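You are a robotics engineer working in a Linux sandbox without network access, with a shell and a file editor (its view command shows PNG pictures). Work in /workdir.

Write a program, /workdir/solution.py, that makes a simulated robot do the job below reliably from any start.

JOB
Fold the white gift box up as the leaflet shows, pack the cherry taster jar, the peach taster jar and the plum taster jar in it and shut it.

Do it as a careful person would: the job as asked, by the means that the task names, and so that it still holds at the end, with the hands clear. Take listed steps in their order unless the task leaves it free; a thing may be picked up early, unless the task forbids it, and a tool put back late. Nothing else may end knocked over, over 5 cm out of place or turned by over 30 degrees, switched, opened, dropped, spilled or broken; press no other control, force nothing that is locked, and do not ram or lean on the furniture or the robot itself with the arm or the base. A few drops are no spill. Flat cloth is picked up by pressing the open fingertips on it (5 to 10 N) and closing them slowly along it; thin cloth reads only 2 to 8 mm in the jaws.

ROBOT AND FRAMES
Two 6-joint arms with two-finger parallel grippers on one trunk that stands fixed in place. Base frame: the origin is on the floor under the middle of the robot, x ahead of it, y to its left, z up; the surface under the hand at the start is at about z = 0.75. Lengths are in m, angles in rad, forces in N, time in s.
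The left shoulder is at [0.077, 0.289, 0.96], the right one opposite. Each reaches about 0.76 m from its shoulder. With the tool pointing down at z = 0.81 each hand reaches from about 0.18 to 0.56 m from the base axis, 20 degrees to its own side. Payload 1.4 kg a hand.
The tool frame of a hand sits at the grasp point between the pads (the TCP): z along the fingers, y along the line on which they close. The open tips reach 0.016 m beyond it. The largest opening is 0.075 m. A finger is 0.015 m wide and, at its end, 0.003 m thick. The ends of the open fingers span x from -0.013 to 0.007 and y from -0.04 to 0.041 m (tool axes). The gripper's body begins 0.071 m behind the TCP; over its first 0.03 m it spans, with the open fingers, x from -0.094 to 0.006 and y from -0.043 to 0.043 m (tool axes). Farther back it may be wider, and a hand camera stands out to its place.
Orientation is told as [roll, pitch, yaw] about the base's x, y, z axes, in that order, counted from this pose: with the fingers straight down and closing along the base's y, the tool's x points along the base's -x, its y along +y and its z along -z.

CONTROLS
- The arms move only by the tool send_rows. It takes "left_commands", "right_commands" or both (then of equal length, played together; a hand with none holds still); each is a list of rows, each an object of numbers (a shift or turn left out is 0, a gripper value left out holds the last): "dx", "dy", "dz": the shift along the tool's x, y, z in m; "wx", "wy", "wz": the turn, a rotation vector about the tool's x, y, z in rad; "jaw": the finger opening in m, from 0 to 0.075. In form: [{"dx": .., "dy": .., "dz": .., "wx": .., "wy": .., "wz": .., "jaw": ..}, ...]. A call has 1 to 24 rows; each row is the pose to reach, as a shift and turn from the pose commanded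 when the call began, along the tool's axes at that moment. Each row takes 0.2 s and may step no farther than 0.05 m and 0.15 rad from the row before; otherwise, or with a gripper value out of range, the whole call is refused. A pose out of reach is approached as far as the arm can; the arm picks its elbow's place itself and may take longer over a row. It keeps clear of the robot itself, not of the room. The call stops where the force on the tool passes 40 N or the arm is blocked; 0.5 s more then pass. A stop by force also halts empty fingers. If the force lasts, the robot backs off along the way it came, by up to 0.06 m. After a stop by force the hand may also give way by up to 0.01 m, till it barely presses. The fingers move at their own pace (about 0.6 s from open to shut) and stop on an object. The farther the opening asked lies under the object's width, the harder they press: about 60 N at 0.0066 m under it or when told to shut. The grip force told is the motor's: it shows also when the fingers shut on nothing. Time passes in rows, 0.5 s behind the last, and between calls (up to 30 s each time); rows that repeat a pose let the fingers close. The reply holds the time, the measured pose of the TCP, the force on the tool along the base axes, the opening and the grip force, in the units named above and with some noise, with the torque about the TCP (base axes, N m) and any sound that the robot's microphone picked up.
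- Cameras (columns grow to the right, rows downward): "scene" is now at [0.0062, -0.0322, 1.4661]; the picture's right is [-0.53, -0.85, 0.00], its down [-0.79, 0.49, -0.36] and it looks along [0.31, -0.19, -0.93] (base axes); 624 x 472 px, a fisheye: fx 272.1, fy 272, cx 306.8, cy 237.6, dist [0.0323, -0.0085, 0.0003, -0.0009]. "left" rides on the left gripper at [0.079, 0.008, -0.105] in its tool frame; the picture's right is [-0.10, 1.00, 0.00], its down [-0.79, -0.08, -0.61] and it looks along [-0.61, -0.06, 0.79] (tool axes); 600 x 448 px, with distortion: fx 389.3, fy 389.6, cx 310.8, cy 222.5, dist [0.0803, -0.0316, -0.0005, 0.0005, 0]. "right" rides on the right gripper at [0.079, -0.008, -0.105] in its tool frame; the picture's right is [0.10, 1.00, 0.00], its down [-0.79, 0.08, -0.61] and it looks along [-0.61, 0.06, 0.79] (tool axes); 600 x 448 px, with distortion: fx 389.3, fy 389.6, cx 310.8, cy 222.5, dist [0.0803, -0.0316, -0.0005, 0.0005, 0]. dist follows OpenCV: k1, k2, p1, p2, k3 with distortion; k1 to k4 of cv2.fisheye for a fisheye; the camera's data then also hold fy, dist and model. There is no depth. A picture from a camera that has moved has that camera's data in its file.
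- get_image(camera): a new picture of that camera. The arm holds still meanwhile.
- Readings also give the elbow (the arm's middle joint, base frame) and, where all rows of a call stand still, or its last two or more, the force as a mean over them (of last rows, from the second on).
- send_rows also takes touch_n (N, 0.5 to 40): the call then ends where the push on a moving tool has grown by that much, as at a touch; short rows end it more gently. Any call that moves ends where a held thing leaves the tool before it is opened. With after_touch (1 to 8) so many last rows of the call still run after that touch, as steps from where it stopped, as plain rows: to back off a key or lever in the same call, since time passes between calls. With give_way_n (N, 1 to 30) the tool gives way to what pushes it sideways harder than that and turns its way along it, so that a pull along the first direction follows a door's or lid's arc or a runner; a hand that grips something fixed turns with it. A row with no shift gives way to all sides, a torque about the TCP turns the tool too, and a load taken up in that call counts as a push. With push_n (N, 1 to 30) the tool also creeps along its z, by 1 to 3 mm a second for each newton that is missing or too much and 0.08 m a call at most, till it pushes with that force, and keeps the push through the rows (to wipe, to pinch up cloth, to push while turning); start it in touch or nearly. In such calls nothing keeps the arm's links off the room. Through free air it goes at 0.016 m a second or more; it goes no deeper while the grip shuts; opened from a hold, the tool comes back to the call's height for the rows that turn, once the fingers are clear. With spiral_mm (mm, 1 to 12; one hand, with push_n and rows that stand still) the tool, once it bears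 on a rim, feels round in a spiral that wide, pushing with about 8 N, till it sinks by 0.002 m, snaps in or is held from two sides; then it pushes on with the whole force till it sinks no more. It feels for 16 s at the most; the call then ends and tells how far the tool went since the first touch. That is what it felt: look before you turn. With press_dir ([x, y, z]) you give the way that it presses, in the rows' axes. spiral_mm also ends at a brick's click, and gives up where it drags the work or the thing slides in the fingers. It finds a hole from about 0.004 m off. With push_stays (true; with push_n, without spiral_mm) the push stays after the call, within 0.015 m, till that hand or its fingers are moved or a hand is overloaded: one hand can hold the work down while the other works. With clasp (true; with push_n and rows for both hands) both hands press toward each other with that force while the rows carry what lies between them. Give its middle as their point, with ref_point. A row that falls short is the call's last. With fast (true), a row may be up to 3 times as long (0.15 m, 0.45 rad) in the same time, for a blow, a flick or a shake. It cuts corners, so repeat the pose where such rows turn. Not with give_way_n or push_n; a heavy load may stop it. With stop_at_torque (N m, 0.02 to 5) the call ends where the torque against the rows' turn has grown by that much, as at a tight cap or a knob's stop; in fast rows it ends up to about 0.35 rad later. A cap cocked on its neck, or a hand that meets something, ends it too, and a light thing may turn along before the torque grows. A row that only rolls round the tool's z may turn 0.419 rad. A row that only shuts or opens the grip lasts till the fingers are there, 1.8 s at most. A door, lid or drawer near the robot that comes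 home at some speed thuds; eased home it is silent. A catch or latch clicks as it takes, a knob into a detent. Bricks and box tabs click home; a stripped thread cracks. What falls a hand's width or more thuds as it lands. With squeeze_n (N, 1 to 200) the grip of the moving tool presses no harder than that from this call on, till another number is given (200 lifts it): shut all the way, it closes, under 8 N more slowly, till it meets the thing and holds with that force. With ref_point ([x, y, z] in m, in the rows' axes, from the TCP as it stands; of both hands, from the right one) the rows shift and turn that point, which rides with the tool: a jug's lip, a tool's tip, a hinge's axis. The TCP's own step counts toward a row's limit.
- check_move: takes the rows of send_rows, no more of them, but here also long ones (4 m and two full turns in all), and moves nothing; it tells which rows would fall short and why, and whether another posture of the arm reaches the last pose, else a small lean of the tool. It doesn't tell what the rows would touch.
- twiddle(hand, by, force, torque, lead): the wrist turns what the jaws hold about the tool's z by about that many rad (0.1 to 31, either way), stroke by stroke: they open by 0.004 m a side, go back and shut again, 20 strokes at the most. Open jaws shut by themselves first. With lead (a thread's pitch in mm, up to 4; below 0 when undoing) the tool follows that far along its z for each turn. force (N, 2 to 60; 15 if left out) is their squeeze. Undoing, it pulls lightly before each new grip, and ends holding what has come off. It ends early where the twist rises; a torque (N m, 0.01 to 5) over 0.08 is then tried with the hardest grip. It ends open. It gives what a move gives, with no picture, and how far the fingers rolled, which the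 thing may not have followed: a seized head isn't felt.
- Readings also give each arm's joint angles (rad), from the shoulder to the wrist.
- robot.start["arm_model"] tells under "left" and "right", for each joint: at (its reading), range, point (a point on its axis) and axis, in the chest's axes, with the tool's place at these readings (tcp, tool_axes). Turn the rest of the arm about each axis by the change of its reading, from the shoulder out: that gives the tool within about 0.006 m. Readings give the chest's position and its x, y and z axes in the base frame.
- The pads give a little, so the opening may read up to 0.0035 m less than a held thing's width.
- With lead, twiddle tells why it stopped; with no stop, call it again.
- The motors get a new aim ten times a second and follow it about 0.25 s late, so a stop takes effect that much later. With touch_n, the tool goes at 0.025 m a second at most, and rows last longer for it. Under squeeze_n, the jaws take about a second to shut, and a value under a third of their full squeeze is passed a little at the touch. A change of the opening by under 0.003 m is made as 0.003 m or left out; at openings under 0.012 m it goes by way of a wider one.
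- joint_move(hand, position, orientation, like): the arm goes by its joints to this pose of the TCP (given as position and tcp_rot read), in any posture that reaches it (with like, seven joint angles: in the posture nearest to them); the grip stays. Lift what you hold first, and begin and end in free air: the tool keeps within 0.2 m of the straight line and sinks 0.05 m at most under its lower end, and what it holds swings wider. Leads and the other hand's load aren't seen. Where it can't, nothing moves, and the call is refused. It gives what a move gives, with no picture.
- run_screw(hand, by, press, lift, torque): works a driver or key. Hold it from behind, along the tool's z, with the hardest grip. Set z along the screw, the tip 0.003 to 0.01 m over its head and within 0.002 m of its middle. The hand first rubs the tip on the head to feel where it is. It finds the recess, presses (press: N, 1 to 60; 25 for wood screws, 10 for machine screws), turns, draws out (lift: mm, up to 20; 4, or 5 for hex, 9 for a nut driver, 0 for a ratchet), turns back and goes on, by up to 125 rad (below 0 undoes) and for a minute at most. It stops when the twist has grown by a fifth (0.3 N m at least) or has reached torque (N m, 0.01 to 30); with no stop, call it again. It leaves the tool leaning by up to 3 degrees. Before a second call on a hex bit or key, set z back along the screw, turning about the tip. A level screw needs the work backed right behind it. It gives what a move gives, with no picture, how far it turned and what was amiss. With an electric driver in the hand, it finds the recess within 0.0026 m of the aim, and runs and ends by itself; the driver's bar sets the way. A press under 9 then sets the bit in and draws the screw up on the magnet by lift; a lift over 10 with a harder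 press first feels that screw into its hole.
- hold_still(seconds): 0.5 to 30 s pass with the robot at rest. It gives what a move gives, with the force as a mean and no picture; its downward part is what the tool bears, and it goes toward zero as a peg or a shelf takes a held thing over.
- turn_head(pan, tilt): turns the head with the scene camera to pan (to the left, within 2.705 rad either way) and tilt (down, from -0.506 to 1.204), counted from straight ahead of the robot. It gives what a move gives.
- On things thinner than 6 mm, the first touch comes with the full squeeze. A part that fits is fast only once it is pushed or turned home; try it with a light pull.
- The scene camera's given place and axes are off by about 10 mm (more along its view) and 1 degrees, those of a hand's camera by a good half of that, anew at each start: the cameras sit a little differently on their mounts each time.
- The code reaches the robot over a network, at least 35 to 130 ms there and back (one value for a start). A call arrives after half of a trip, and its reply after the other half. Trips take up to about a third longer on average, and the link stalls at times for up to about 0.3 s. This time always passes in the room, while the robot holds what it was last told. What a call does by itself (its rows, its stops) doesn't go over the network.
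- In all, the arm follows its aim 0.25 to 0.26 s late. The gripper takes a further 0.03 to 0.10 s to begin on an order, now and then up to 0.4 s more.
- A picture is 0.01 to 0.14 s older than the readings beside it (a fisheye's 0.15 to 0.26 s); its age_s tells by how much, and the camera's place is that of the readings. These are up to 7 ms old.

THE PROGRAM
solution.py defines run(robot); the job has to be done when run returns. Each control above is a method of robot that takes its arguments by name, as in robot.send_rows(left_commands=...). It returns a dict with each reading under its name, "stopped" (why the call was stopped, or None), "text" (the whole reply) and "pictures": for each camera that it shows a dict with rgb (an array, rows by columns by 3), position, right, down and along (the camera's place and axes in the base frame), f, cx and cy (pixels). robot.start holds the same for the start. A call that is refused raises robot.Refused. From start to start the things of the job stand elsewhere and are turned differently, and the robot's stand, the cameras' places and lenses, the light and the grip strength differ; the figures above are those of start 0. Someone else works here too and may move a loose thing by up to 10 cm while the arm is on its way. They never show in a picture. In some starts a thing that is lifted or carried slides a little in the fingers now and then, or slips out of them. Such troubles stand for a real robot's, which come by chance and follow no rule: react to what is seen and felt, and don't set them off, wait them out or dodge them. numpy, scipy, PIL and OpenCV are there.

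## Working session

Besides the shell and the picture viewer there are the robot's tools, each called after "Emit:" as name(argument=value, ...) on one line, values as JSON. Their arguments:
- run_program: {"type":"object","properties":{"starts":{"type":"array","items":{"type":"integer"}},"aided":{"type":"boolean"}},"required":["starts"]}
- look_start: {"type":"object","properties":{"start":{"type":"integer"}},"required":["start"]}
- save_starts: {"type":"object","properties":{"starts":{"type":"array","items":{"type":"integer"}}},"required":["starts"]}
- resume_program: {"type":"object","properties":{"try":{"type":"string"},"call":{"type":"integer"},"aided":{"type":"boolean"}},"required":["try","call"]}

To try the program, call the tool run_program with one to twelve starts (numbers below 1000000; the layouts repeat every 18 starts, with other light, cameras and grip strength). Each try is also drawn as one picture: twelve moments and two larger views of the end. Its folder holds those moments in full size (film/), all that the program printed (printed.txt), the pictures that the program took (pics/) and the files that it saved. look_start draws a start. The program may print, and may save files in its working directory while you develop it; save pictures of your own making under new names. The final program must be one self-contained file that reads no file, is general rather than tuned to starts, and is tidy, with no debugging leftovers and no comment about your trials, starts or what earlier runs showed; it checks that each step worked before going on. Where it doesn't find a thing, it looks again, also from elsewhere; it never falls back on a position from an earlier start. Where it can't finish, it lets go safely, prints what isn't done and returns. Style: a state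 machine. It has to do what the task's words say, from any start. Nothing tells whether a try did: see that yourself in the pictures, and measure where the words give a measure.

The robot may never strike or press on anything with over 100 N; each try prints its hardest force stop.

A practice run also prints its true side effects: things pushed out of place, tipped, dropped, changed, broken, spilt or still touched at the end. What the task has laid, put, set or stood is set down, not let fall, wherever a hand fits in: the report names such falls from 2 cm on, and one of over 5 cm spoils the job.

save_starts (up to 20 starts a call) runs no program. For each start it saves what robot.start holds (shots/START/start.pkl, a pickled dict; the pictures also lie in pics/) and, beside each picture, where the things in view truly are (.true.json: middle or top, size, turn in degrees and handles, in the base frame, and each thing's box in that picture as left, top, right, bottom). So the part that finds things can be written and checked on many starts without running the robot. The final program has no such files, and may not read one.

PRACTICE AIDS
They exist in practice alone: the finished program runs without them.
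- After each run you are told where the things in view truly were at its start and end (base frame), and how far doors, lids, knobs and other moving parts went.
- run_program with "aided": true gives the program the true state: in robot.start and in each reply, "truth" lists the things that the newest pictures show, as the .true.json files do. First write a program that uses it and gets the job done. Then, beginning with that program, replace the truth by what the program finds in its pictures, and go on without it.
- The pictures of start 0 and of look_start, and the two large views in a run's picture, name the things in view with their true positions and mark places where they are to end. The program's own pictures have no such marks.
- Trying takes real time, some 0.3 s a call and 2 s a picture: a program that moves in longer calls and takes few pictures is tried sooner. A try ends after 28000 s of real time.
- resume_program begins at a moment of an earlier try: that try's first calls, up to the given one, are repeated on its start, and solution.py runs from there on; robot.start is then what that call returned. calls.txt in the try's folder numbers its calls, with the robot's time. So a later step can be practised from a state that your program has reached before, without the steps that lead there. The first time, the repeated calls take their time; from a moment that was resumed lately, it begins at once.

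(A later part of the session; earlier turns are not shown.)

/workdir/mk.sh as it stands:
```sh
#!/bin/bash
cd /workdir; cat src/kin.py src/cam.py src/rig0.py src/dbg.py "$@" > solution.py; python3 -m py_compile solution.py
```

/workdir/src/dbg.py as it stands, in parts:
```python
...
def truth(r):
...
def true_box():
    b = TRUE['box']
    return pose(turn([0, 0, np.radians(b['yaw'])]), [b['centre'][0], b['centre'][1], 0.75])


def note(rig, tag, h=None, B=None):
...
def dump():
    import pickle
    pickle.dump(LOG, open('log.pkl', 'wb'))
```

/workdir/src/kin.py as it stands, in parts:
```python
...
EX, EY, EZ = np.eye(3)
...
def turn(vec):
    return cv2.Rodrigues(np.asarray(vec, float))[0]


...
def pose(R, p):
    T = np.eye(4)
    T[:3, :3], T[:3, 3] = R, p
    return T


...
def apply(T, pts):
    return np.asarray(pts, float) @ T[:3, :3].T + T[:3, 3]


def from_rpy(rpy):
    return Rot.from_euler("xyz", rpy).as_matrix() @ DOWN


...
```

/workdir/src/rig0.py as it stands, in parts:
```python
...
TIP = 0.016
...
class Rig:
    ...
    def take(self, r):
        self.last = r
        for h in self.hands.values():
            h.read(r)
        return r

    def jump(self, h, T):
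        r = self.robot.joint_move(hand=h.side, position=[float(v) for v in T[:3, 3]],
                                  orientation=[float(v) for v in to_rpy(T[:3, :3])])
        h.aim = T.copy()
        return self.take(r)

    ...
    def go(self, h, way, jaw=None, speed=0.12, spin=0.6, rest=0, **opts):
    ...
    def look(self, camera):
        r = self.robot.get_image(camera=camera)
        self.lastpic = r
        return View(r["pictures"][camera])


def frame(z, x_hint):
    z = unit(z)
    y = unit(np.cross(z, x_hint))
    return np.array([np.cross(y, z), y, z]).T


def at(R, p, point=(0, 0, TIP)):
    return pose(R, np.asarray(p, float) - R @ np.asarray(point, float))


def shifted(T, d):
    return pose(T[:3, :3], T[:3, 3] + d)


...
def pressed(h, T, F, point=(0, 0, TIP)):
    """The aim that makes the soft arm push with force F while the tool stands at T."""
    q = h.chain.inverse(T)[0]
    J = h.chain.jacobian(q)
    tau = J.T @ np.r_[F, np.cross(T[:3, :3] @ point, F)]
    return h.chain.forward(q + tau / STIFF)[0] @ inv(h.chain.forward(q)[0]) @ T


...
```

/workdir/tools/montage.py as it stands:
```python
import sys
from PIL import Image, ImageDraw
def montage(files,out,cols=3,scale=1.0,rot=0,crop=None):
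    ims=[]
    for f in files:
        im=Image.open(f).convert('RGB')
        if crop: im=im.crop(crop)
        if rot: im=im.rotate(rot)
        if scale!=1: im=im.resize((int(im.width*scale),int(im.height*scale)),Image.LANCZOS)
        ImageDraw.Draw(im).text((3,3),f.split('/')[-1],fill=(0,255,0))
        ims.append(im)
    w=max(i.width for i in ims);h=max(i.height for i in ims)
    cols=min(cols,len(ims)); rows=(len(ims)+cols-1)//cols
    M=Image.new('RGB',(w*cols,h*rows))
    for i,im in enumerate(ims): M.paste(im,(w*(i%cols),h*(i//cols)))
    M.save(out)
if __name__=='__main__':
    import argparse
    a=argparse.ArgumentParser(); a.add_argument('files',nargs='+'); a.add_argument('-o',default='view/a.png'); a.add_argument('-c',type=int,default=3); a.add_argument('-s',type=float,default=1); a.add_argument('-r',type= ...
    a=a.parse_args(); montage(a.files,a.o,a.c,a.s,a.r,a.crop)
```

View /workdir/view/a.png

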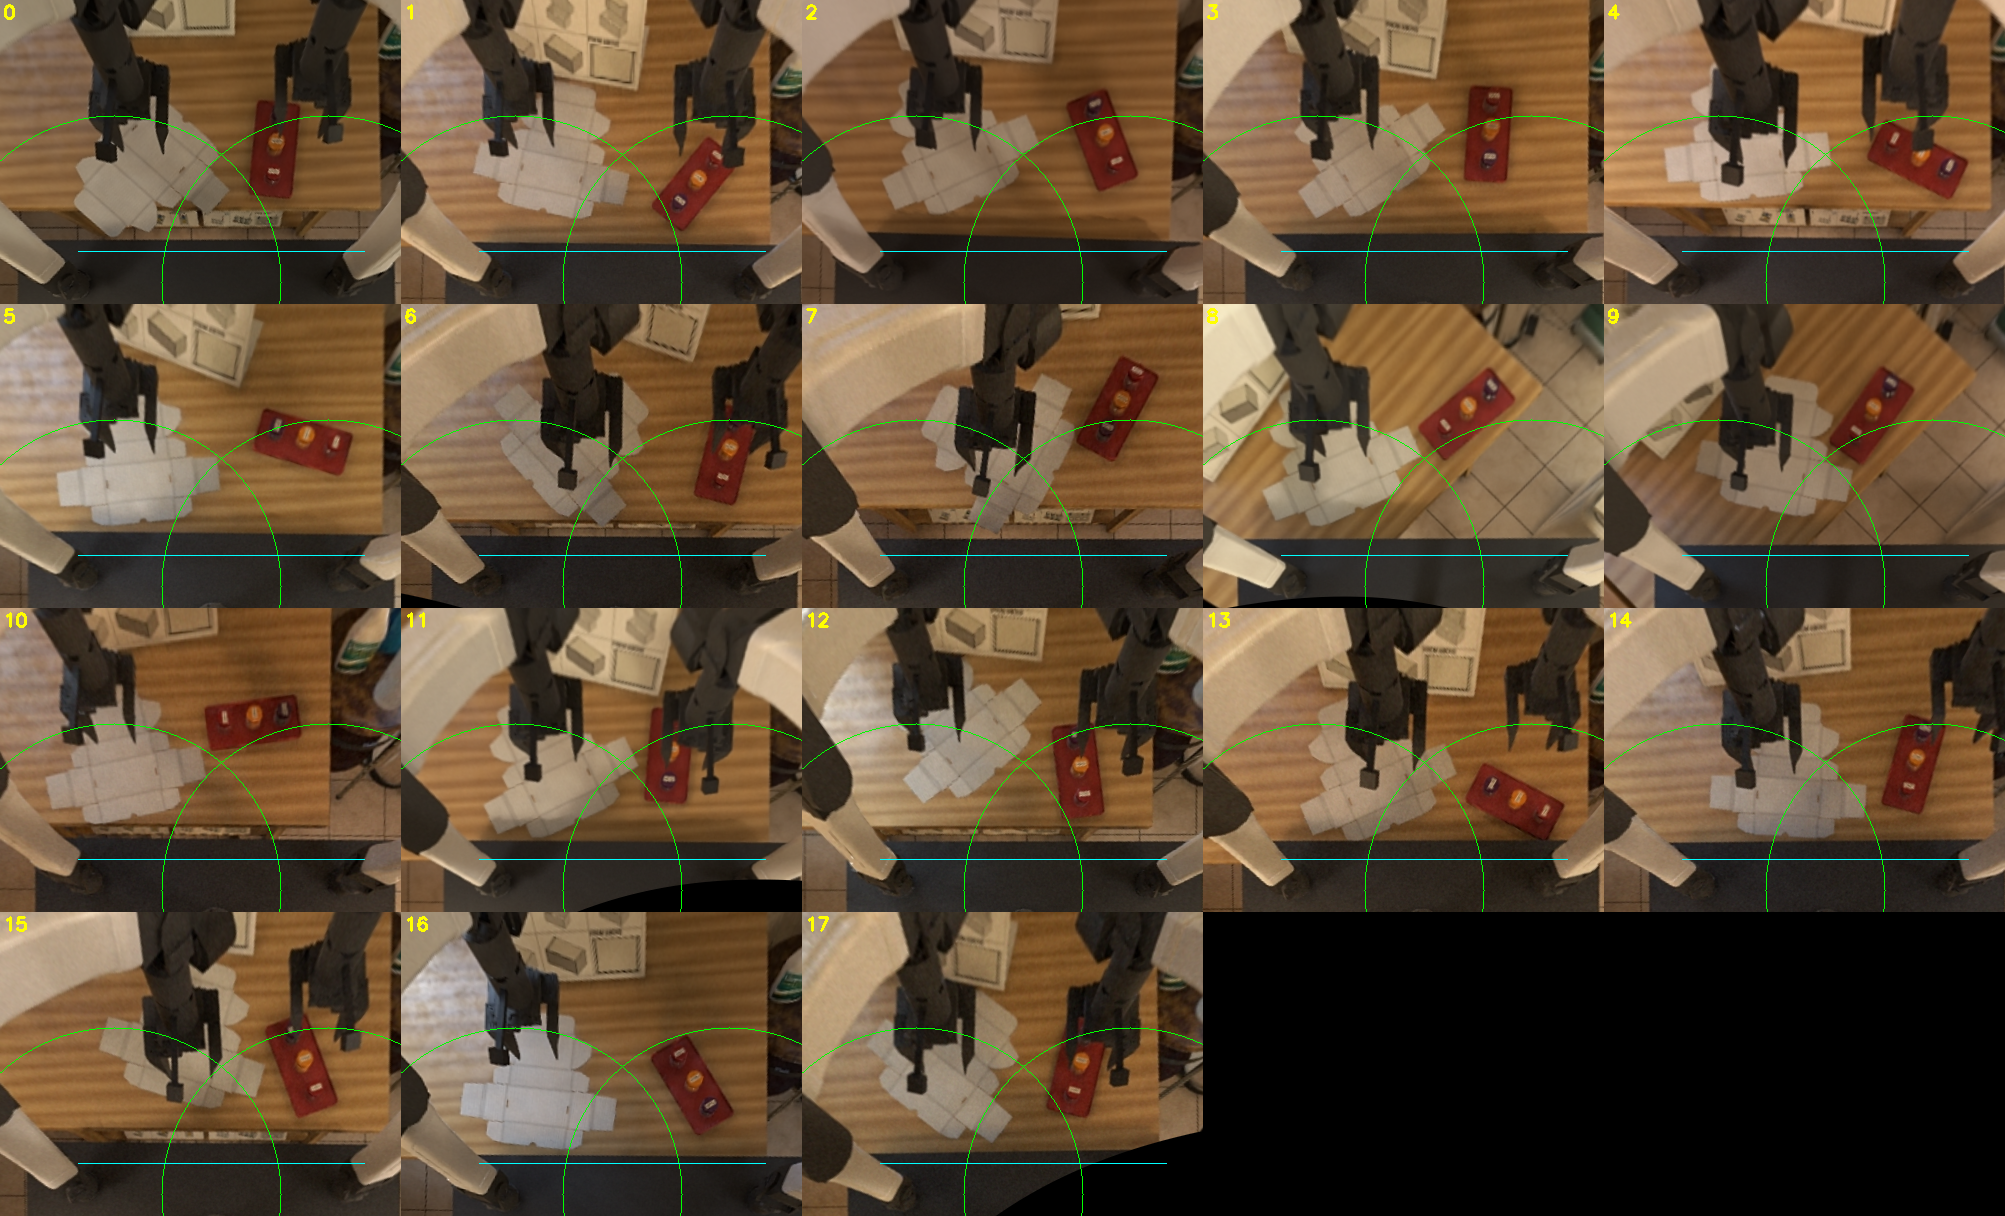

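```bash
cd /workdir && cat > exp/e6.py <<'E'
def run(robot):
    rig=Rig(robot); L,R=rig.left,rig.right
    rig.take(robot.turn_head(pan=0.6,tilt=1.2))
    truth(robot.start)
    B=true_box(); Rb=B[:3,:3]
    P=lambda x,y,z: apply(B,np.array([x,y,z])/1000)
    rig.jump(L,pose(from_rpy([0,0,0]),[0.28,0.38,0.95]))
    RR=Rb@frame([-0.35,0.1,-1],[0,-1,0])
    RR=Rb@frame([-0.4,0.0,-1],[1,0,0])
    T=at(RR,P(30,0,3))
    rig.jump(R,shifted(T,[0,0,0.08])); rig.go(R,shifted(T,[0,0,0.015]),jaw=0.07)
    rig.go(R,[T,pressed(R,T,[0,0,-18])],speed=0.05,rest=1); note(rig,'hold',R,B)
    rig.go(R,pressed(R,R.now,[0,0,-18]),speed=0.05,rest=1); note(rig,'hold',R,B)
    for name,hinge,out,length,hint,tilt,N in (('side',[-93.3,-25,1.5],[-1,0,0],126.5,[0,-1,0],15,7),('ear',[-90,-76,1.5],[-1,0,0],47,[0,-1,0],15,7)):
        rig.look('scene'); truth(rig.lastpic); B=true_box(); Rb=B[:3,:3]
        out=np.array(out,float); hinge=np.array(hinge)
        RL=Rb@frame(-out*np.tan(np.radians(tilt))-EZ,hint); jaw=0.03
        pt=np.array([0,-np.sign(RL[2,1])*jaw/2,TIP])
        rad=lambda a: Rb@(out*np.cos(np.radians(a))+EZ*np.sin(np.radians(a)))
        T=at(RL,P(*hinge)+rad(0)*(length+12)/1000-[0,0,0.0015],pt)
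        rig.jump(L,shifted(T,[0,0,0.08])); rig.go(L,shifted(T,[0,0,0.012]),jaw=jaw)
        rig.go(L,[T,pressed(L,T,[0,0,-4],pt)],speed=0.04,rest=1); note(rig,'down',L,B)
        z=apply(L.now,pt)[2]
        E=P(*hinge)+rad(0)*length/1000; E[2]=z
        T=at(RL,E,pt)
        rig.go(L,[pressed(L,T,-2*EZ-2*rad(0),pt),pressed(L,T,-2*EZ-N*rad(0),pt)],speed=0.03,rest=1); note(rig,'edge',L,B)
        rig.look('left')
        E=apply(L.now,pt); H=E-rad(0)*length/1000; R1=L.now[:3,:3]
        for a in (0,4,8,14,22,35,50):
            rig.go(L,pressed(L,at(RL,H+rad(a)*length/1000,pt),-N*rad(a),pt),speed=0.05,rest=1); note(rig,'lift %d'%a,L,B)
            if a in (8,35): rig.look('left')
        rig.go(L,at(RL,H+rad(40)*(length+25)/1000,pt),speed=0.05,rest=2); note(rig,'off',L,B)
        rig.look('left')
        rig.go(L,shifted(L.aim,[0,0,0.05]))
    dump()
E
./mk.sh exp/e6.py
```

```text
(no output)
```

Emit:
run_program(starts=[14], aided=true)

```text
start 14: the program ran to its end; ended at 45 s after 42 calls; force stops 0; side effects: jam box is still touched; picture: runs/015_start14/film.png
truly, at the start (base frame, m): white gift box middle [0.316, 0.113, 0.751], turned -94.0 degrees; cherry taster jar middle [0.324, -0.221, 0.773], turned -106.0 degrees; white gift box inside top [0.32, 0.113, 0.753], turned -94.0 degrees; peach taster jar middle [0.401, -0.243, 0.773], turned -106.0 degrees; plum taster jar middle [0.478, -0.265, 0.773], turned -106.0 degrees; white gift box front wall middle [0.235, 0.119, 0.751], turned to 0.0 degrees (shut 90.0, open 0.0); white gift box right front ear middle [0.227, 0.007, 0.751], turned to -0.0 degrees (shut 90.0, open 0.0); taster jar tray middle [0.401, -0.243, 0.755], turned -106.0 degrees; white gift box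 right outer wall middle [0.307, -0.011, 0.751], turned to -0.0 degrees (shut 90.0, open 0.0); white gift box back wall middle [0.398, 0.107, 0.751], turned to -0.0 degrees (shut 90.0, open 0.0); white gift box right wall top middle [0.304, -0.045, 0.751], turned to -0.0 degrees (shut 90.0, open 0.0); white gift box left front ear middle [0.244, 0.231, 0.751], turned to -0.0 degrees (shut 90.0, open 0.0); white gift box right back ear middle [0.388, -0.005, 0.751], turned to 0.0 degrees (shut 90.0, open 0.0); white gift box left outer wall middle [0.326, 0.237, 0.751], turned to -0.0 degrees (shut 90.0, open 0.0); white gift box right inner wall middle [0.302, -0.077, 0.751], turned to -0.0 degrees (shut 90.0, open 0.0); white gift box left wall top middle [0.328, 0.27, 0.751], turned to -0.0 degrees (shut 90.0, open 0.0)
truly, at the end (base frame, m): white gift box middle [0.316, 0.111, 0.751], turned -94.0 degrees; cherry taster jar middle [0.324, -0.221, 0.773], turned -106.0 degrees; white gift box inside top [0.32, 0.111, 0.753], turned -94.0 degrees; white gift box right outer wall middle [0.307, -0.013, 0.752], turned to 0.0 degrees (shut 90.0, open 0.0); white gift box back wall middle [0.398, 0.105, 0.751], turned to -0.0 degrees (shut 90.0, open 0.0); white gift box front wall middle [0.234, 0.117, 0.751], turned to 0.0 degrees (shut 90.0, open 0.0); white gift box right back ear middle [0.388, -0.007, 0.752], turned to 0.0 degrees (shut 90.0, open 0.0); white gift box right front ear middle [0.227, 0.004, 0.752], turned to 0.0 degrees (shut 90.0, open 0.0); white gift box left front ear middle [0.244, 0.229, 0.753], turned to 3.1 degrees (shut 90.0, open 0.0); white gift box right wall top middle [0.304, -0.047, 0.752], turned to -0.0 degrees (shut 90.0,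 open 0.0); white gift box left outer wall middle [0.325, 0.234, 0.752], turned to 0.2 degrees (shut 90.0, open 0.0); white gift box left wall top middle [0.327, 0.268, 0.752], turned to -0.2 degrees (shut 90.0, open 0.0); white gift box left inner wall middle [0.33, 0.301, 0.752], turned to -0.1 degrees (shut 90.0, open 0.0); white gift box right inner wall middle [0.302, -0.08, 0.752], turned to -0.0 degrees (shut 90.0, open 0.0); white gift box lid middle [0.478, 0.099, 0.751], turned to -0.0 degrees (shut 90.0, open 0.0); white gift box right lid wing middle [0.47, -0.005, 0.751], turned to 0.0 degrees (shut 90.0, open 0.0)
truly, parts that move: white gift box front wall turns from 90 (shut) to 0 (open) degrees: 0 at the start, 0 to 0 on the way, 0 at the end; white gift box right front ear turns from 90 (shut) to 0 (open) degrees: -0 at the start, -0 to -0 on the way, 0 at the end; white gift box right outer wall turns from 90 (shut) to 0 (open) degrees: -0 at the start, -0 to -0 on the way, 0 at the end; white gift box back wall turns from 90 (shut) to 0 (open) degrees: -0 at the start, -0 to -0 on the way, -0 at the end; white gift box right wall top turns from 90 (shut) to 0 (open) degrees: -0 at the start, -0 to -0 on the way, -0 at the end; white gift box left front ear turns from 90 (shut) to 0 (open) degrees: -0 at the start, -0 to 17.8 on the way, 3.1 at the end; white gift box right back ear turns from 90 (shut) to 0 (open) degrees: 0 at the start, 0 to 0 on the way, 0 at the end; white gift box left outer wall turns from 90 (shut) to 0 (open) degrees: -0 at the start, -0 to 2.5 on the way, 0.2 at the end
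  8.7 hold tip [31.3 -3.6  7.6] push [ -0.9   0.8 -20.8] F [  0  -2 -20] |  box(0.316 0.113 0.751 y-94 t0) 
  9.8 hold tip [32.1 -4.1  7.7] push [ -0.1   0.1 -18.3] F [ -2  -1 -18] |  
 13.6 down tip [-218.1  -25.4    2.8] push [ 0.3  0.1 -3. ] F [ 0 -1 -3] |  
 16.0 edge tip [-205.4  -25.2    3.4] push [ 7.2  0.  -3.1] F [ 7  1 -2] |  
 17.1 lift 0 tip [-205.4  -25.2    3.6] push [ 7.1 -0.  -1. ] F [ 7 -1 -1] |  
 18.1 lift 4 tip [-204.3  -25.2   11.2] push [ 6.7 -0.1  0.3] F [ 8 -2  2] | lO=1 lT=1 lI=1 box(0.316 0.112 0.751 y-94 t0) 
 19.2 lift 8 tip [-203.2  -25.2   17.7] push [ 6.2 -0.1  1.9] F [ 7 -1  0] | lO=2 lT=3 lI=3 
 20.5 lift 14 tip [-177.3  -30.7   35.8] push [ 1.1 -0.2  0.4] F [ 2 -1  0] |  
 21.8 lift 22 tip [-168.3  -34.6   51.4] push [-0.4  0.3  1.6] F [1 1 1] |  box(0.316 0.111 0.751 y-94 t0) 
 23.2 lift 35 tip [-158.1  -32.5   72.9] push [-1.1  0.2  2.8] F [0 0 1] |  
 24.7 lift 50 tip [-142.1  -29.8   94.9] push [-1.2  0.2  2.2] F [1 1 1] |  
 26.8 off tip [-193.5  -24.6   99.5] push [-0.5 -0.1  1.3] F [-2  2  0] |  
 32.1 down tip [-135.9  -74.3    3.2] push [ 0.5 -0.1 -3.4] F [ 0  1 -2] |  
 34.3 edge tip [-120.5  -74.8    4.1] push [ 6.8 -0.1 -2.7] F [ 7  0 -3] |  
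 35.4 lift 0 tip [-119.6  -75.7    4.4] push [ 6.6  0.  -0. ] F [7 0 0] |  
 36.4 lift 4 tip [-119.5  -76.1    5.8] push [6.1 0.1 1.3] F [7 0 2] | lfe=1 
 37.5 lift 8 tip [-119.3  -76.     8. ] push [5.7 0.1 2.3] F [6 0 1] | lfe=4 
 38.6 lift 14 tip [-118.6  -75.9   13.5] push [5.9 0.1 1.3] F [6 0 2] | lfe=11 
 39.6 lift 22 tip [-116.9  -75.8   18.8] push [5.8 0.1 0.3] F [7 1 1] | lfe=17 
 40.7 lift 35 tip [-97.7 -75.2  30.3] push [0.8 0.1 1.3] F [0 0 1] | lfe=3 
 41.8 lift 50 tip [-91.3 -74.3  37.3] push [-0.6 -0.   1.7] F [ 0 -1  1] | lfe=3 
 43.6 off tip [-127.9  -77.6   49.1] push [-0.8  0.3  2.1] F [-1 -1  2] | lfe=3
```

```bash
cd /workdir && ls runs/015_start14/pics/*.png; python3 tools/montage.py $(ls runs/015_start14/pics/0*_left.png | tail -n +2) -c 4 -s 2 --crop 180 80 420 260
```

```text
runs/015_start14/pics/000_left.png
runs/015_start14/pics/000_right.png
runs/015_start14/pics/000_scene.png
runs/015_start14/pics/008_scene.png
runs/015_start14/pics/014_left.png
runs/015_start14/pics/018_left.png
runs/015_start14/pics/023_left.png
runs/015_start14/pics/026_left.png
runs/015_start14/pics/029_scene.png
runs/015_start14/pics/035_left.png
runs/015_start14/pics/039_left.png
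runs/015_start14/pics/044_left.png
runs/015_start14/pics/047_left.png
```

View /workdir/view/a.png

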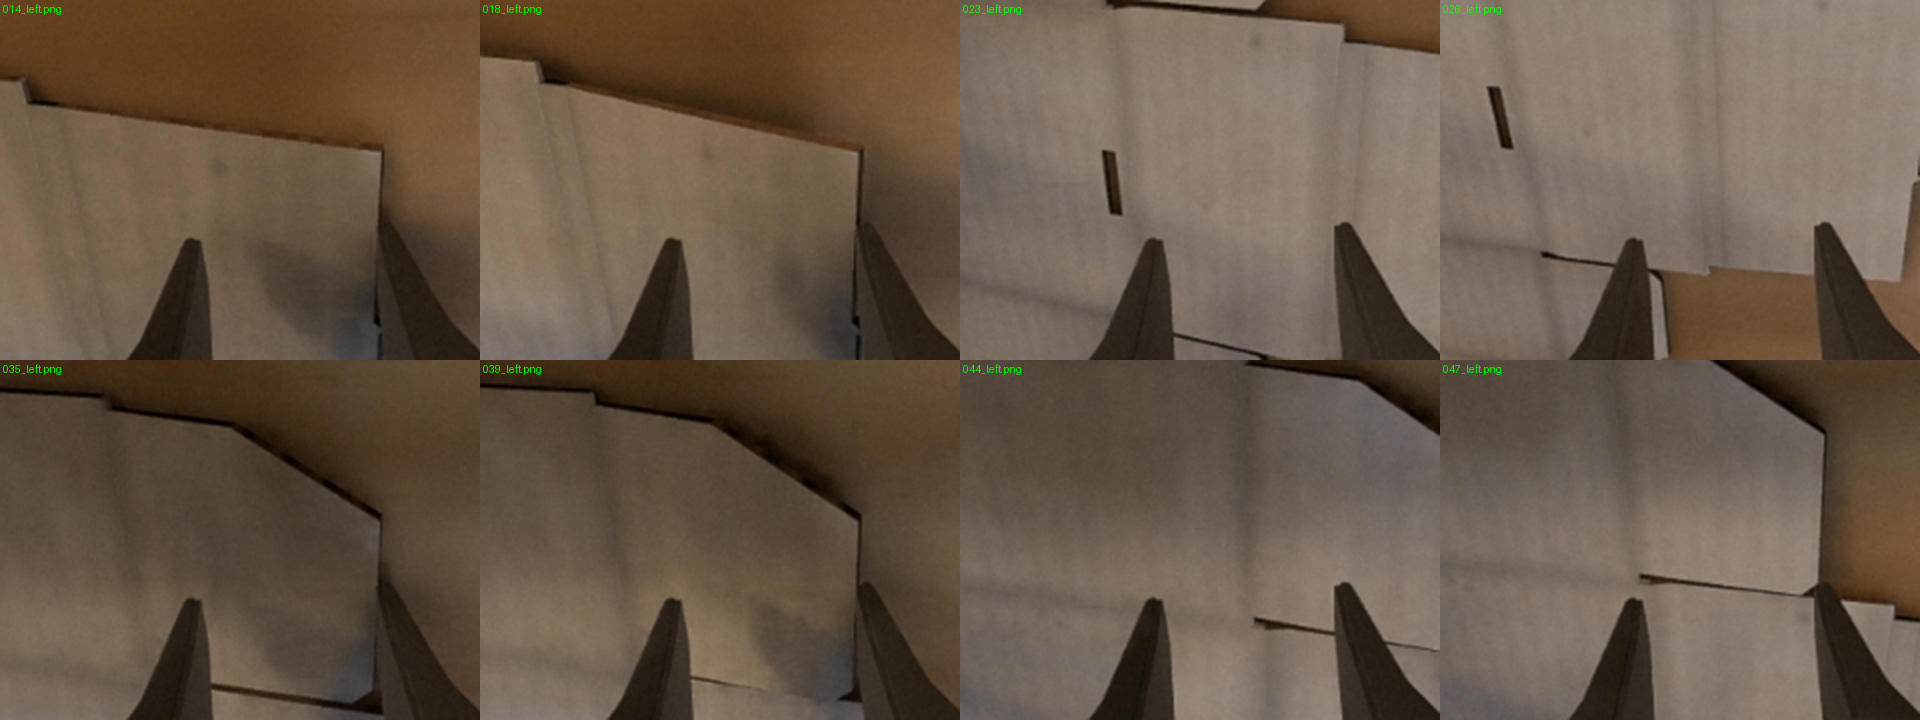

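```bash
cd /workdir && python3 - <<'E'
import pickle,numpy as np
for e in pickle.load(open('runs/015_start14/log.pkl','rb')):
    t=e['truth']; print(e['tag'],{k:(t[k]['now'],t[k]['centre'][2]) for k in ('lO','lT','lI','lfe','F') if k in t}, t['box']['centre'] if 'box' in t else '')
E
cat > exp/e7.py <<'E'
def run(robot):
    rig=Rig(robot); L,R=rig.left,rig.right
    rig.take(robot.turn_head(pan=0.6,tilt=1.2))
    truth(robot.start)
    B=true_box(); Rb=B[:3,:3]
    P=lambda x,y,z: apply(B,np.array([x,y,z])/1000)
    rig.jump(L,pose(from_rpy([0,0,0]),[0.28,0.38,0.95]))
    RR=Rb@frame([-0.4,0.0,-1],[1,0,0])
    T=at(RR,P(30,-35,3))
    rig.jump(R,shifted(T,[0,0,0.08])); rig.go(R,shifted(T,[0,0,0.015]),jaw=0.07)
    rig.go(R,[T,pressed(R,T,[0,0,-18])],speed=0.05,rest=1); note(rig,'hold',R,B)
    rig.go(R,pressed(R,R.now,[0,0,-24]),speed=0.05,rest=1); note(rig,'hold',R,B)
    RL=Rb@frame(-EZ,[0,-1,0])
    for nm,x0 in (('card',-170),('table',-280)):
        T=at(RL,P(x0,-20,1))
        rig.go(L,[shifted(L.aim,[0,0,0.02]),shifted(T,[0,0,0.04]),shifted(T,[0,0,0.01])],jaw=0)
        rig.go(L,[T,pressed(L,T,[0,0,-8])],speed=0.05,rest=1); note(rig,nm,L,B)
        A=L.aim.copy()
        for d in (25,45,-15,-30):
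            rig.go(L,shifted(A,Rb@[d/1000,0,0]),speed=0.05,rest=1); note(rig,'drag %d'%d,L,B)
        rig.go(L,[L.now,shifted(L.now,[0,0,0.02])])
    for name,hinge,out,length,hint,tilt,N in (('ear',[-90,-76,1.5],[-1,0,0],47,[0,-1,0],3,10),):
        rig.look('scene'); truth(rig.lastpic); B=true_box(); Rb=B[:3,:3]
        out=np.array(out,float); hinge=np.array(hinge); ax=Rb@np.cross(out,EZ)
        RL=Rb@frame(-out*np.tan(np.radians(tilt))-EZ,hint); jaw=0.03
        pt=np.array([0,-np.sign(RL[2,1])*jaw/2,TIP])
        rad=lambda a: Rb@(out*np.cos(np.radians(a))+EZ*np.sin(np.radians(a)))
        T=at(RL,P(*hinge)+rad(0)*(length+12)/1000-[0,0,0.0015],pt)
        rig.go(L,shifted(T,[0,0,0.03]),jaw=0.002); rig.go(L,shifted(T,[0,0,0.02]),jaw=jaw)
        RL=Rb@frame(-out*np.tan(np.radians(12))-EZ,hint); T=at(RL,apply(T,pt),pt)
        rig.go(L,[shifted(T,[0,0,0.01]),T,pressed(L,T,[0,0,-4],pt)],speed=0.04,rest=1); note(rig,'down',L,B)
        z=apply(L.now,pt)[2]
        E=P(*hinge)+rad(0)*length/1000; E[2]=z
        T=at(RL,E,pt)
        rig.go(L,[pressed(L,T,-2*EZ-2*rad(0),pt),pressed(L,T,-2*EZ-N*rad(0),pt)],speed=0.03,rest=1); note(rig,'edge',L,B)
        rig.look('left')
        E=apply(L.now,pt); H=E-rad(0)*length/1000; R1=L.now[:3,:3]
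        arc=lambda a: pressed(L,at(turn(ax*np.radians(0.6*a))@RL,H+rad(a)*length/1000,pt),-N*rad(a)+1.5*rad(a+90),pt)
        for a in (0,10,20,30,45,60):
            rig.go(L,[arc(max(a-5,0)),arc(a)],speed=0.02,rest=1); note(rig,'lift %d'%a,L,B)
            if a in (20,45): rig.look('left')
        rig.go(L,at(RL,H+rad(60)*(length+20)/1000,pt),speed=0.05,rest=2); note(rig,'off',L,B)
        rig.look('left')
        RL=Rb@frame(-out*np.tan(np.radians(35))-EZ,hint)
        tip=lambda r,a:at(RL,H+rad(a)*r/1000,pt)
        rig.go(L,[tip(length+20,30),tip(length+15,0)],speed=0.05,rest=1); note(rig,'low',L,B)
        for top in (40,70,100,130):
            rig.go(L,[tip(length-15,a) for a in np.linspace(0,top,8)],speed=0.06,rest=1); note(rig,'fold %d'%top,L,B)
            rig.go(L,[tip(length-15,a) for a in np.linspace(top,5,8)],speed=0.1,rest=1); note(rig,'off',L,B)
        rig.take(robot.hold_still(seconds=15)); note(rig,'later')
        rig.look('left')
    dump()
E
./mk.sh exp/e7.py
```

```text
hold {'lO': (-0.0, 0.752), 'F': (0.0, 0.751)} [0.316, 0.113, 0.751]
hold {'lO': (-0.0, 0.752), 'F': (0.0, 0.751)} [0.316, 0.113, 0.751]
down {'lO': (0.0, 0.752), 'lT': (-0.0, 0.752), 'lI': (-0.0, 0.752), 'lfe': (0.0, 0.752), 'F': (0.0, 0.751)} [0.316, 0.113, 0.751]
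edge {'lO': (0.0, 0.752), 'lT': (-0.0, 0.752), 'lI': (-0.0, 0.752), 'lfe': (0.0, 0.752), 'F': (0.0, 0.751)} [0.316, 0.113, 0.751]
lift 0 {'lO': (0.0, 0.752), 'lT': (-0.0, 0.752), 'lI': (-0.0, 0.752), 'lfe': (0.0, 0.752), 'F': (0.0, 0.751)} [0.316, 0.113, 0.751]
lift 4 {'lO': (1.7, 0.752), 'lT': (1.6, 0.754), 'lI': (1.4, 0.756), 'lfe': (0.0, 0.752), 'F': (0.0, 0.752)} [0.316, 0.112, 0.751]
lift 8 {'lO': (2.5, 0.753), 'lT': (3.9, 0.755), 'lI': (3.7, 0.76), 'lfe': (0.0, 0.752), 'F': (0.0, 0.752)} [0.316, 0.112, 0.751]
lift 14 {'lO': (0.3, 0.752), 'lT': (-0.2, 0.752), 'lI': (-0.1, 0.752), 'lfe': (0.0, 0.752), 'F': (0.0, 0.752)} [0.316, 0.112, 0.751]
lift 22 {'lO': (0.3, 0.752), 'lT': (-0.2, 0.752), 'lI': (-0.1, 0.752), 'lfe': (0.0, 0.752), 'F': (0.0, 0.752)} [0.316, 0.111, 0.751]
lift 35 {'lO': (0.3, 0.752), 'lT': (-0.2, 0.752), 'lI': (-0.1, 0.752), 'lfe': (0.0, 0.752), 'F': (0.0, 0.752)} [0.316, 0.111, 0.751]
lift 50 {'lO': (0.3, 0.752), 'lT': (-0.2, 0.752), 'lI': (-0.1, 0.752), 'lfe': (0.0, 0.752), 'F': (0.0, 0.752)} [0.316, 0.111, 0.751]
off {'lO': (0.3, 0.752), 'lT': (-0.2, 0.752), 'lI': (-0.1, 0.752), 'lfe': (0.0, 0.752), 'F': (0.0, 0.752)} [0.316, 0.111, 0.751]
down {'lO': (0.3, 0.752), 'lT': (-0.2, 0.752), 'lI': (-0.1, 0.752), 'lfe': (0.0, 0.752), 'F': (0.0, 0.752)} [0.316, 0.111, 0.751]
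edge {'lO': (0.3, 0.752), 'lT': (-0.2, 0.752), 'lI': (-0.1, 0.752), 'lfe': (-0.0, 0.752), 'F': (0.0, 0.752)} [0.316, 0.111, 0.751]
lift 0 {'lO': (0.2, 0.752), 'lT': (-0.2, 0.752), 'lI': (-0.1, 0.752), 'lfe': (0.3, 0.752), 'F': (0.0, 0.752)} [0.316, 0.111, 0.751]
lift 4 {'lO': (0.2, 0.752), 'lT': (-0.2, 0.752), 'lI': (-0.1, 0.752), 'lfe': (1.7, 0.752), 'F': (0.0, 0.752)} [0.316, 0.111, 0.751]
lift 8 {'lO': (0.2, 0.752), 'lT': (-0.2, 0.752), 'lI': (-0.1, 0.752), 'lfe': (4.4, 0.753), 'F': (0.0, 0.752)} [0.316, 0.111, 0.751]
lift 14 {'lO': (0.2, 0.752), 'lT': (-0.2, 0.752), 'lI': (-0.1, 0.752), 'lfe': (11.2, 0.756), 'F': (0.0, 0.752)} [0.316, 0.111, 0.751]
lift 22 {'lO': (0.2, 0.752), 'lT': (-0.2, 0.752), 'lI': (-0.1, 0.752), 'lfe': (17.8, 0.758), 'F': (0.0, 0.752)} [0.316, 0.111, 0.751]
lift 35 {'lO': (0.2, 0.752), 'lT': (-0.2, 0.752), 'lI': (-0.1, 0.752), 'lfe': (3.1, 0.753), 'F': (0.0, 0.751)} [0.316, 0.111, 0.751]
lift 50 {'lO': (0.2, 0.752), 'lT': (-0.2, 0.752), 'lI': (-0.1, 0.752), 'lfe': (3.1, 0.753), 'F': (0.0, 0.751)} [0.316, 0.111, 0.751]
off {'lO': (0.2, 0.752), 'lT': (-0.2, 0.752), 'lI': (-0.1, 0.752), 'lfe': (3.1, 0.753), 'F': (0.0, 0.751)} [0.316, 0.111, 0.751]
```

Emit:
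run_program(starts=[14], aided=true)

```text
start 14: the program ran to its end; ended at 80 s after 47 calls; force stops 0; side effects: jam box is still touched; jam box front is still touched; picture: runs/016_start14/film.png
truly, at the start (base frame, m): white gift box middle [0.316, 0.113, 0.751], turned -94.0 degrees; cherry taster jar middle [0.324, -0.221, 0.773], turned -106.0 degrees; white gift box inside top [0.32, 0.113, 0.753], turned -94.0 degrees; peach taster jar middle [0.401, -0.243, 0.773], turned -106.0 degrees; plum taster jar middle [0.478, -0.265, 0.773], turned -106.0 degrees; white gift box front wall middle [0.235, 0.119, 0.751], turned to 0.0 degrees (shut 90.0, open 0.0); white gift box right front ear middle [0.227, 0.007, 0.751], turned to -0.0 degrees (shut 90.0, open 0.0); taster jar tray middle [0.401, -0.243, 0.755], turned -106.0 degrees; white gift box right outer wall middle [0.307, -0.011, 0.751], turned to -0.0 degrees (shut 90.0, open 0.0); white gift box back wall middle [0.398, 0.107, 0.751], turned to -0.0 degrees (shut 90.0, open 0.0); white gift box right wall top middle [0.304, -0.045, 0.751], turned to -0.0 degrees (shut 90.0, open 0.0); white gift box left front ear middle [0.244, 0.231, 0.751], turned to -0.0 degrees (shut 90.0, open 0.0); white gift box right back ear middle [0.388, -0.005, 0.751], turned to 0.0 degrees (shut 90.0, open 0.0); white gift box left outer wall middle [0.326, 0.237, 0.751], turned to -0.0 degrees (shut 90.0, open 0.0); white gift box right inner wall middle [0.302, -0.077, 0.751], turned to -0.0 degrees (shut 90.0, open 0.0); white gift box left wall top middle [0.328, 0.27, 0.751], turned to -0.0 degrees (shut 90.0, open 0.0)
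truly, at the end (base frame, m): white gift box middle [0.316, 0.111, 0.751], turned -94.0 degrees; white gift box inside top [0.32, 0.111, 0.753], turned -94.0 degrees; peach taster jar middle [0.401, -0.243, 0.773], turned -106.0 degrees; plum taster jar middle [0.478, -0.265, 0.773], turned -106.0 degrees; white gift box left front ear middle [0.244, 0.229, 0.755], turned to 9.5 degrees (shut 90.0, open 0.0); white gift box front wall middle [0.234, 0.117, 0.751], turned to -0.0 degrees (shut 90.0, open 0.0); white gift box left wall top middle [0.327, 0.268, 0.752], turned to -0.1 degrees (shut 90.0, open 0.0); white gift box left outer wall middle [0.325, 0.235, 0.752], turned to 0.0 degrees (shut 90.0, open 0.0); white gift box right outer wall middle [0.307, -0.013, 0.752], turned to 0.0 degrees (shut 90.0, open 0.0); white gift box right front ear middle [0.227, 0.004, 0.752], turned to 0.0 degrees (shut 90.0, open 0.0); white gift box left inner wall middle [0.33, 0.301, 0.752], turned to 0.1 degrees (shut 90.0, open 0.0); white gift box right wall top middle [0.305, -0.047, 0.752], turned to -0.0 degrees (shut 90.0, open 0.0); white gift box back wall middle [0.398, 0.105, 0.752], turned to -0.0 degrees (shut 90.0, open 0.0); white gift box right back ear middle [0.388, -0.007, 0.752], turned to 0.0 degrees (shut 90.0, open 0.0); white gift box right inner wall middle [0.302, -0.079, 0.752], turned to -0.0 degrees (shut 90.0, open 0.0); white gift box left back ear middle [0.404, 0.217, 0.752], turned to 0.0 degrees (shut 90.0, open 0.0)
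truly, parts that move: white gift box front wall turns from 90 (shut) to 0 (open) degrees: 0 at the start, 0 to 0 on the way, -0 at the end; white gift box right front ear turns from 90 (shut) to 0 (open) degrees: -0 at the start, -0 to -0 on the way, 0 at the end; white gift box right outer wall turns from 90 (shut) to 0 (open) degrees: -0 at the start, -0 to -0 on the way, 0 at the end; white gift box back wall turns from 90 (shut) to 0 (open) degrees: -0 at the start, -0 to -0 on the way, -0 at the end; white gift box right wall top turns from 90 (shut) to 0 (open) degrees: -0 at the start, -0 to -0 on the way, -0 at the end; white gift box left front ear turns from 90 (shut) to 0 (open) degrees: -0 at the start, -0 to 27.8 on the way, 9.5 at the end; white gift box right back ear turns from 90 (shut) to 0 (open) degrees: 0 at the start, 0 to 0 on the way, 0 at the end; white gift box left outer wall turns from 90 (shut) to 0 (open) degrees: -0 at the start, -0 to -0 on the way, 0 at the end
5 -5.2] F [ 7 -1 -6] |  
 27.2 drag 45 tip [-258.2  -16.    -0.6] push [ 4.9  0.3 -5.8] F [ 4  1 -5] |  
 29.2 drag -15 tip [-270.7  -17.9   -1.4] push [-4.3 -1.2 -6. ] F [-5  0 -6] |  
 30.5 drag -30 tip [-281.   -19.8   -1.6] push [-5.2 -1.4 -5.5] F [-6  0 -6] |  
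 36.6 down tip [-136.2  -75.1    2.2] push [ 0.5 -0.1 -2.9] F [ 0  1 -7] |  
 39.2 edge tip [-118.6  -77.2    3.2] push [ 9.3  0.1 -1.9] F [ 9 -1 -2] |  
 40.5 lift 0 tip [-115.8  -77.8    3.9] push [ 9.6  0.1 -0. ] F [10 -1  1] |  box(0.316 0.111 0.751 y-94 t0) 
 41.8 lift 10 tip [-114.1  -77.5    9.5] push [8.9 0.1 0.5] F [9 0 1] | lfe=8 
 43.2 lift 20 tip [-111.   -77.2   14.6] push [8.7 0.2 0.5] F [9 0 1] | lfe=17 
 44.7 lift 30 tip [-106.7  -77.3   20.8] push [ 8.3  0.3 -2.2] F [ 8  2 -3] | lfe=27 
 46.4 lift 45 tip [-68.7 -61.5  22.8] push [ 0.7  0.4 -0.3] F [ 6  1 -1] | lfe=9 the left forearm leant on something, up to 9 N
 47.5 lift 60 tip [-71.6 -58.8  23.5] push [-1.8  1.   8.7] F [11  0 -2] | lfe=9 left hand out of reach, approached as far as the arm can: row 2 (row 2: the arm would meet the other arm; short by 0.005 m and 0.07 rad) the left forearm leant on something, up to 17 N
 50.1 off tip [-117.2  -78.    56.7] push [-1.  -0.9 -4.5] F [-1 -1  1] | lfe=9 the left forearm leant on something, up to 13 N
 52.3 low tip [-141.9  -77.2   20.5] push [ 13.8  -1.5 -23.3] F [-3  2  0] | lfe=9 left hand out of reach, approached as far as the arm can: row 7 (row 7: the arm would meet the robot's body; short by 0.01 m and 0.0 rad)
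 53.1 fold 40 tip [-141.7  -77.2   20.6] push [ 28.3  -2.2 -35.2] F [-1  1 -1] | lfe=9 left hand out of reach, approached as far as the arm can: row 1 (row 1: the arm would meet the robot's body; short by 0.011 m and 0.0 rad)
 53.9 off tip [-141.8  -77.2   20.6] push [ 32.3  -2.1 -43.4] F [-1  1 -2] | lfe=9 left hand out of reach, approached as far as the arm can: row 1 (row 1: the arm would meet the robot's body; short by 0.02 m and 0.0 rad)
 55.5 fold 70 tip [-125.8  -77.5   49.1] push [ 36.5  -2.1 -47.1] F [ 1 -2  1] | lfe=9 
 56.8 off tip [-140.   -77.8   22.4] push [ 32.8  -2.2 -44. ] F [-1  0 -2] | lfe=9 
 58.6 fold 100 tip [-109.8  -77.    53. ] push [ 40.   -2.2 -50.8] F [ 1 -1  0] | lfe=9 
 60.0 off tip [-139.   -76.4   22.8] push [ 32.7  -2.3 -43.9] F [-2  0 -1] | lfe=9 
 62.2 fold 130 tip [-93.3 -77.5  49.3] push [ 42.8  -1.9 -53.7] F [1 0 0] | lfe=9 
 63.8 off tip [-140.6  -78.2   23.6] push [ 33.6  -2.2 -45.1] F [-1  2 -1] | lfe=9 
 79.5 later  | lfe=9
```

```bash
cd /workdir && head -13 runs/016_start14/printed.txt | cut -c1-200
```

```text
  8.8 hold tip [ 31.4 -37.6   8.1] push [ -0.9   0.9 -21. ] F [  1  -1 -21] |  box(0.316 0.113 0.751 y-94 t0) 
 10.2 hold tip [ 34.9 -39.8   5.9] push [  0.1   0.1 -23.7] F [  2  -2 -23] |  
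 14.2 card tip [-170.7  -18.9    1.1] push [ 0.  -0.1 -8.4] F [ 1 -1 -8] |  box(0.316 0.113 0.752 y-94 t0) 
 15.7 drag 25 tip [-161.7  -18.8    1.5] push [ 3.4 -0.2 -8.4] F [ 4  1 -7] |  box(0.316 0.113 0.751 y-94 t0) 
 16.9 drag 45 tip [-147.6  -19.3    1.6] push [ 4.6 -0.4 -7.7] F [ 4  1 -6] |  
 18.9 drag -15 tip [-164.   -19.7    1.1] push [-4.2 -0.1 -8.6] F [-4  1 -7] |  
 20.1 drag -30 tip [-179.7  -20.2    1.1] push [-4.1 -0.2 -8.2] F [-5  1 -7] |  
 24.6 table tip [-278.3  -19.2   -0.9] push [-0.2 -0.2 -6. ] F [ 0 -1 -7] |  
 26.0 drag 25 tip [-274.2  -18.3   -0.7] push [ 3.8  0.5 -5.2] F [ 7 -1 -6] |  
 27.2 drag 45 tip [-258.2  -16.    -0.6] push [ 4.9  0.3 -5.8] F [ 4  1 -5] |  
 29.2 drag -15 tip [-270.7  -17.9   -1.4] push [-4.3 -1.2 -6. ] F [-5  0 -6] |  
 30.5 drag -30 tip [-281.   -19.8   -1.6] push [-5.2 -1.4 -5.5] F [-6  0 -6] |  
 36.6 down tip [-136.2  -75.1    2.2] push [ 0.5 -0.1 -2.9] F [ 0  1 -7] |  
```

View /workdir/runs/016_start14/film.png

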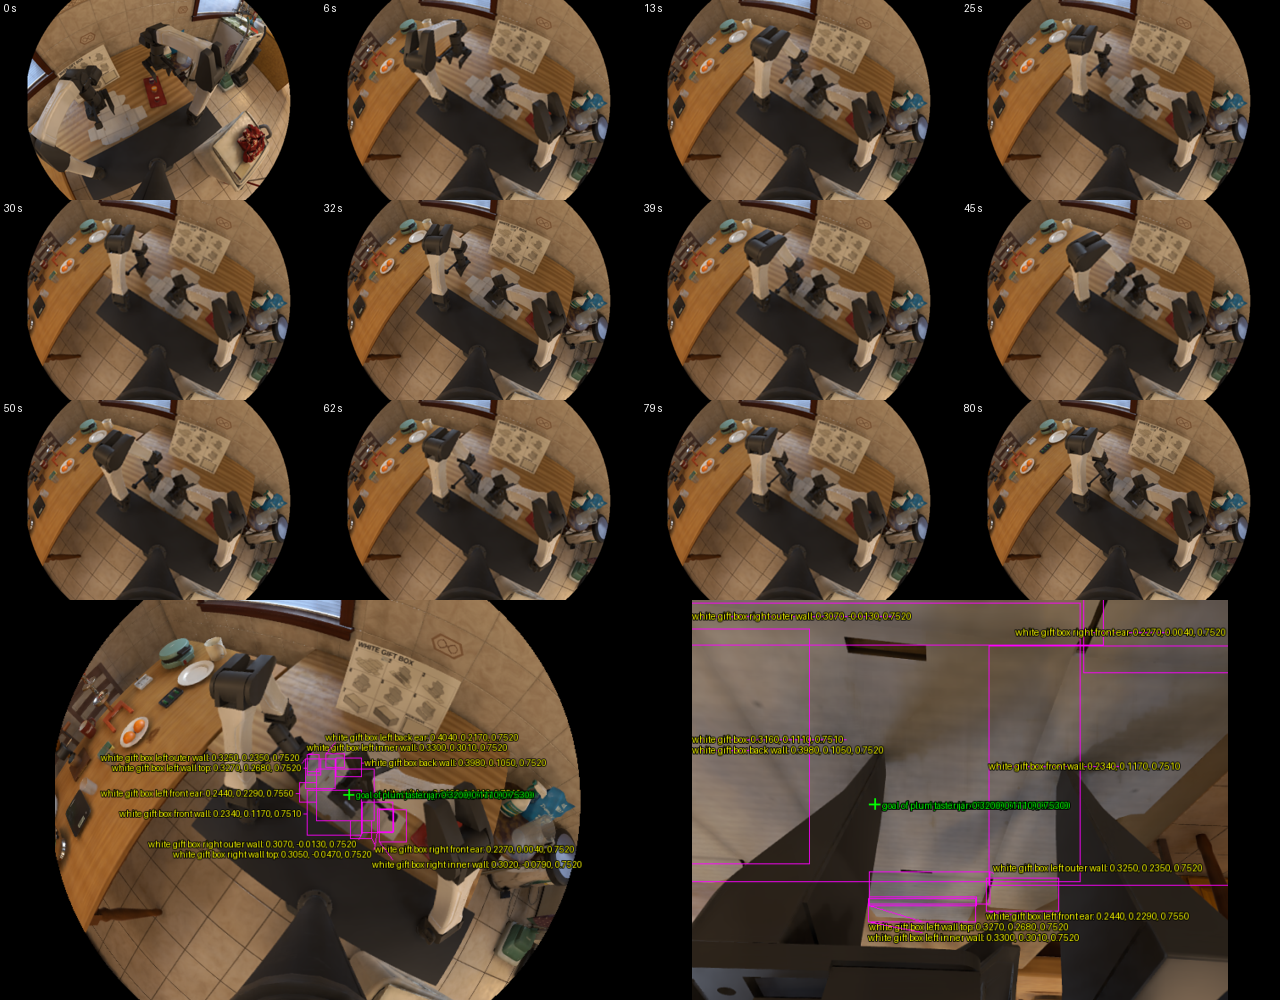

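```bash
cd /workdir && cat > exp/e8.py <<'E'
def run(robot):
    rig=Rig(robot); L,R=rig.left,rig.right
    rig.take(robot.turn_head(pan=0.6,tilt=1.2))
    truth(robot.start)
    B=true_box(); Rb=B[:3,:3]
    P=lambda x,y,z: apply(B,np.array([x,y,z])/1000)
    rig.jump(L,pose(from_rpy([0,0,0]),[0.33,0.35,0.95]))
    RR=Rb@frame([-0.45,0.0,-1],[1,0,0])
    T=at(RR,P(65,-45,3))
    rig.jump(R,shifted(T,[0,0,0.08])); rig.go(R,shifted(T,[0,0,0.015]),jaw=0.07)
    rig.go(R,[T,pressed(R,T,[0,0,-18])],speed=0.05,rest=1)
    rig.go(R,pressed(R,R.now,[0,0,-22]),speed=0.05,rest=1); note(rig,'hold',R,B)
    for name,hinge,out,length,hint,tilt,N in (('ear',[-90,-76,1.5],[-1,0,0],47,[0,-1,0],10,10),):
        out=np.array(out,float); hinge=np.array(hinge); ax=Rb@np.cross(out,EZ)
        RL=Rb@frame(-out*np.tan(np.radians(tilt))-EZ,hint); jaw=0.04
        pt=np.array([0,-np.sign(RL[2,1])*jaw/2,TIP])
        rad=lambda a: Rb@(out*np.cos(np.radians(a))+EZ*np.sin(np.radians(a)))
        T=at(RL,P(*hinge)+rad(0)*(length+12)/1000-[0,0,0.0015],pt)
        rig.jump(L,shifted(T,[0,0,0.06])); rig.go(L,shifted(T,[0,0,0.02]),jaw=jaw); rig.look('scene')
        rig.go(L,[shifted(T,[0,0,0.01]),T,pressed(L,T,[0,0,-4],pt)],speed=0.04,rest=1); note(rig,'down',L,B)
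        z=apply(L.now,pt)[2]
        E=P(*hinge)+rad(0)*length/1000; E[2]=z
        T=at(RL,E,pt)
        rig.go(L,[pressed(L,T,-2*EZ-2*rad(0),pt),pressed(L,T,-2*EZ-N*rad(0),pt)],speed=0.03,rest=1); note(rig,'edge',L,B)
        E=apply(L.now,pt); H=E-rad(0)*length/1000; R1=L.now[:3,:3]
        arc=lambda a: pressed(L,at(RL,H+rad(a)*length/1000,pt),-N*rad(a)+1.5*rad(a+90),pt)
        for a in (0,20,30,40,50):
            rig.go(L,[arc(max(a-5,0)),arc(a)],speed=0.02,rest=1); note(rig,'lift %d'%a,L,B)
        rig.go(L,at(RL,H+rad(50)*(length+25)/1000,pt),speed=0.05,rest=2); note(rig,'off',L,B)
        RL=Rb@frame(-out*np.tan(np.radians(25))-EZ,hint)
        tip=lambda r,a:at(RL,H+rad(a)*r/1000)
        rig.go(L,[tip(length+30,30),tip(length+20,0)],speed=0.05,rest=1,jaw=0); note(rig,'low',L,B)
        for top in (50,75,100,130,160):
            rig.go(L,[tip(length-17,a) for a in np.linspace(0,top,8)],speed=0.06,rest=1); note(rig,'fold %d'%top,L,B)
            rig.go(L,[tip(length-17,a) for a in np.linspace(top,5,8)],speed=0.1,rest=1); note(rig,'off',L,B)
        rig.take(robot.hold_still(seconds=15)); note(rig,'later')
        rig.look('left')
    dump()
E
./mk.sh exp/e8.py
```

```text
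(no output)
```

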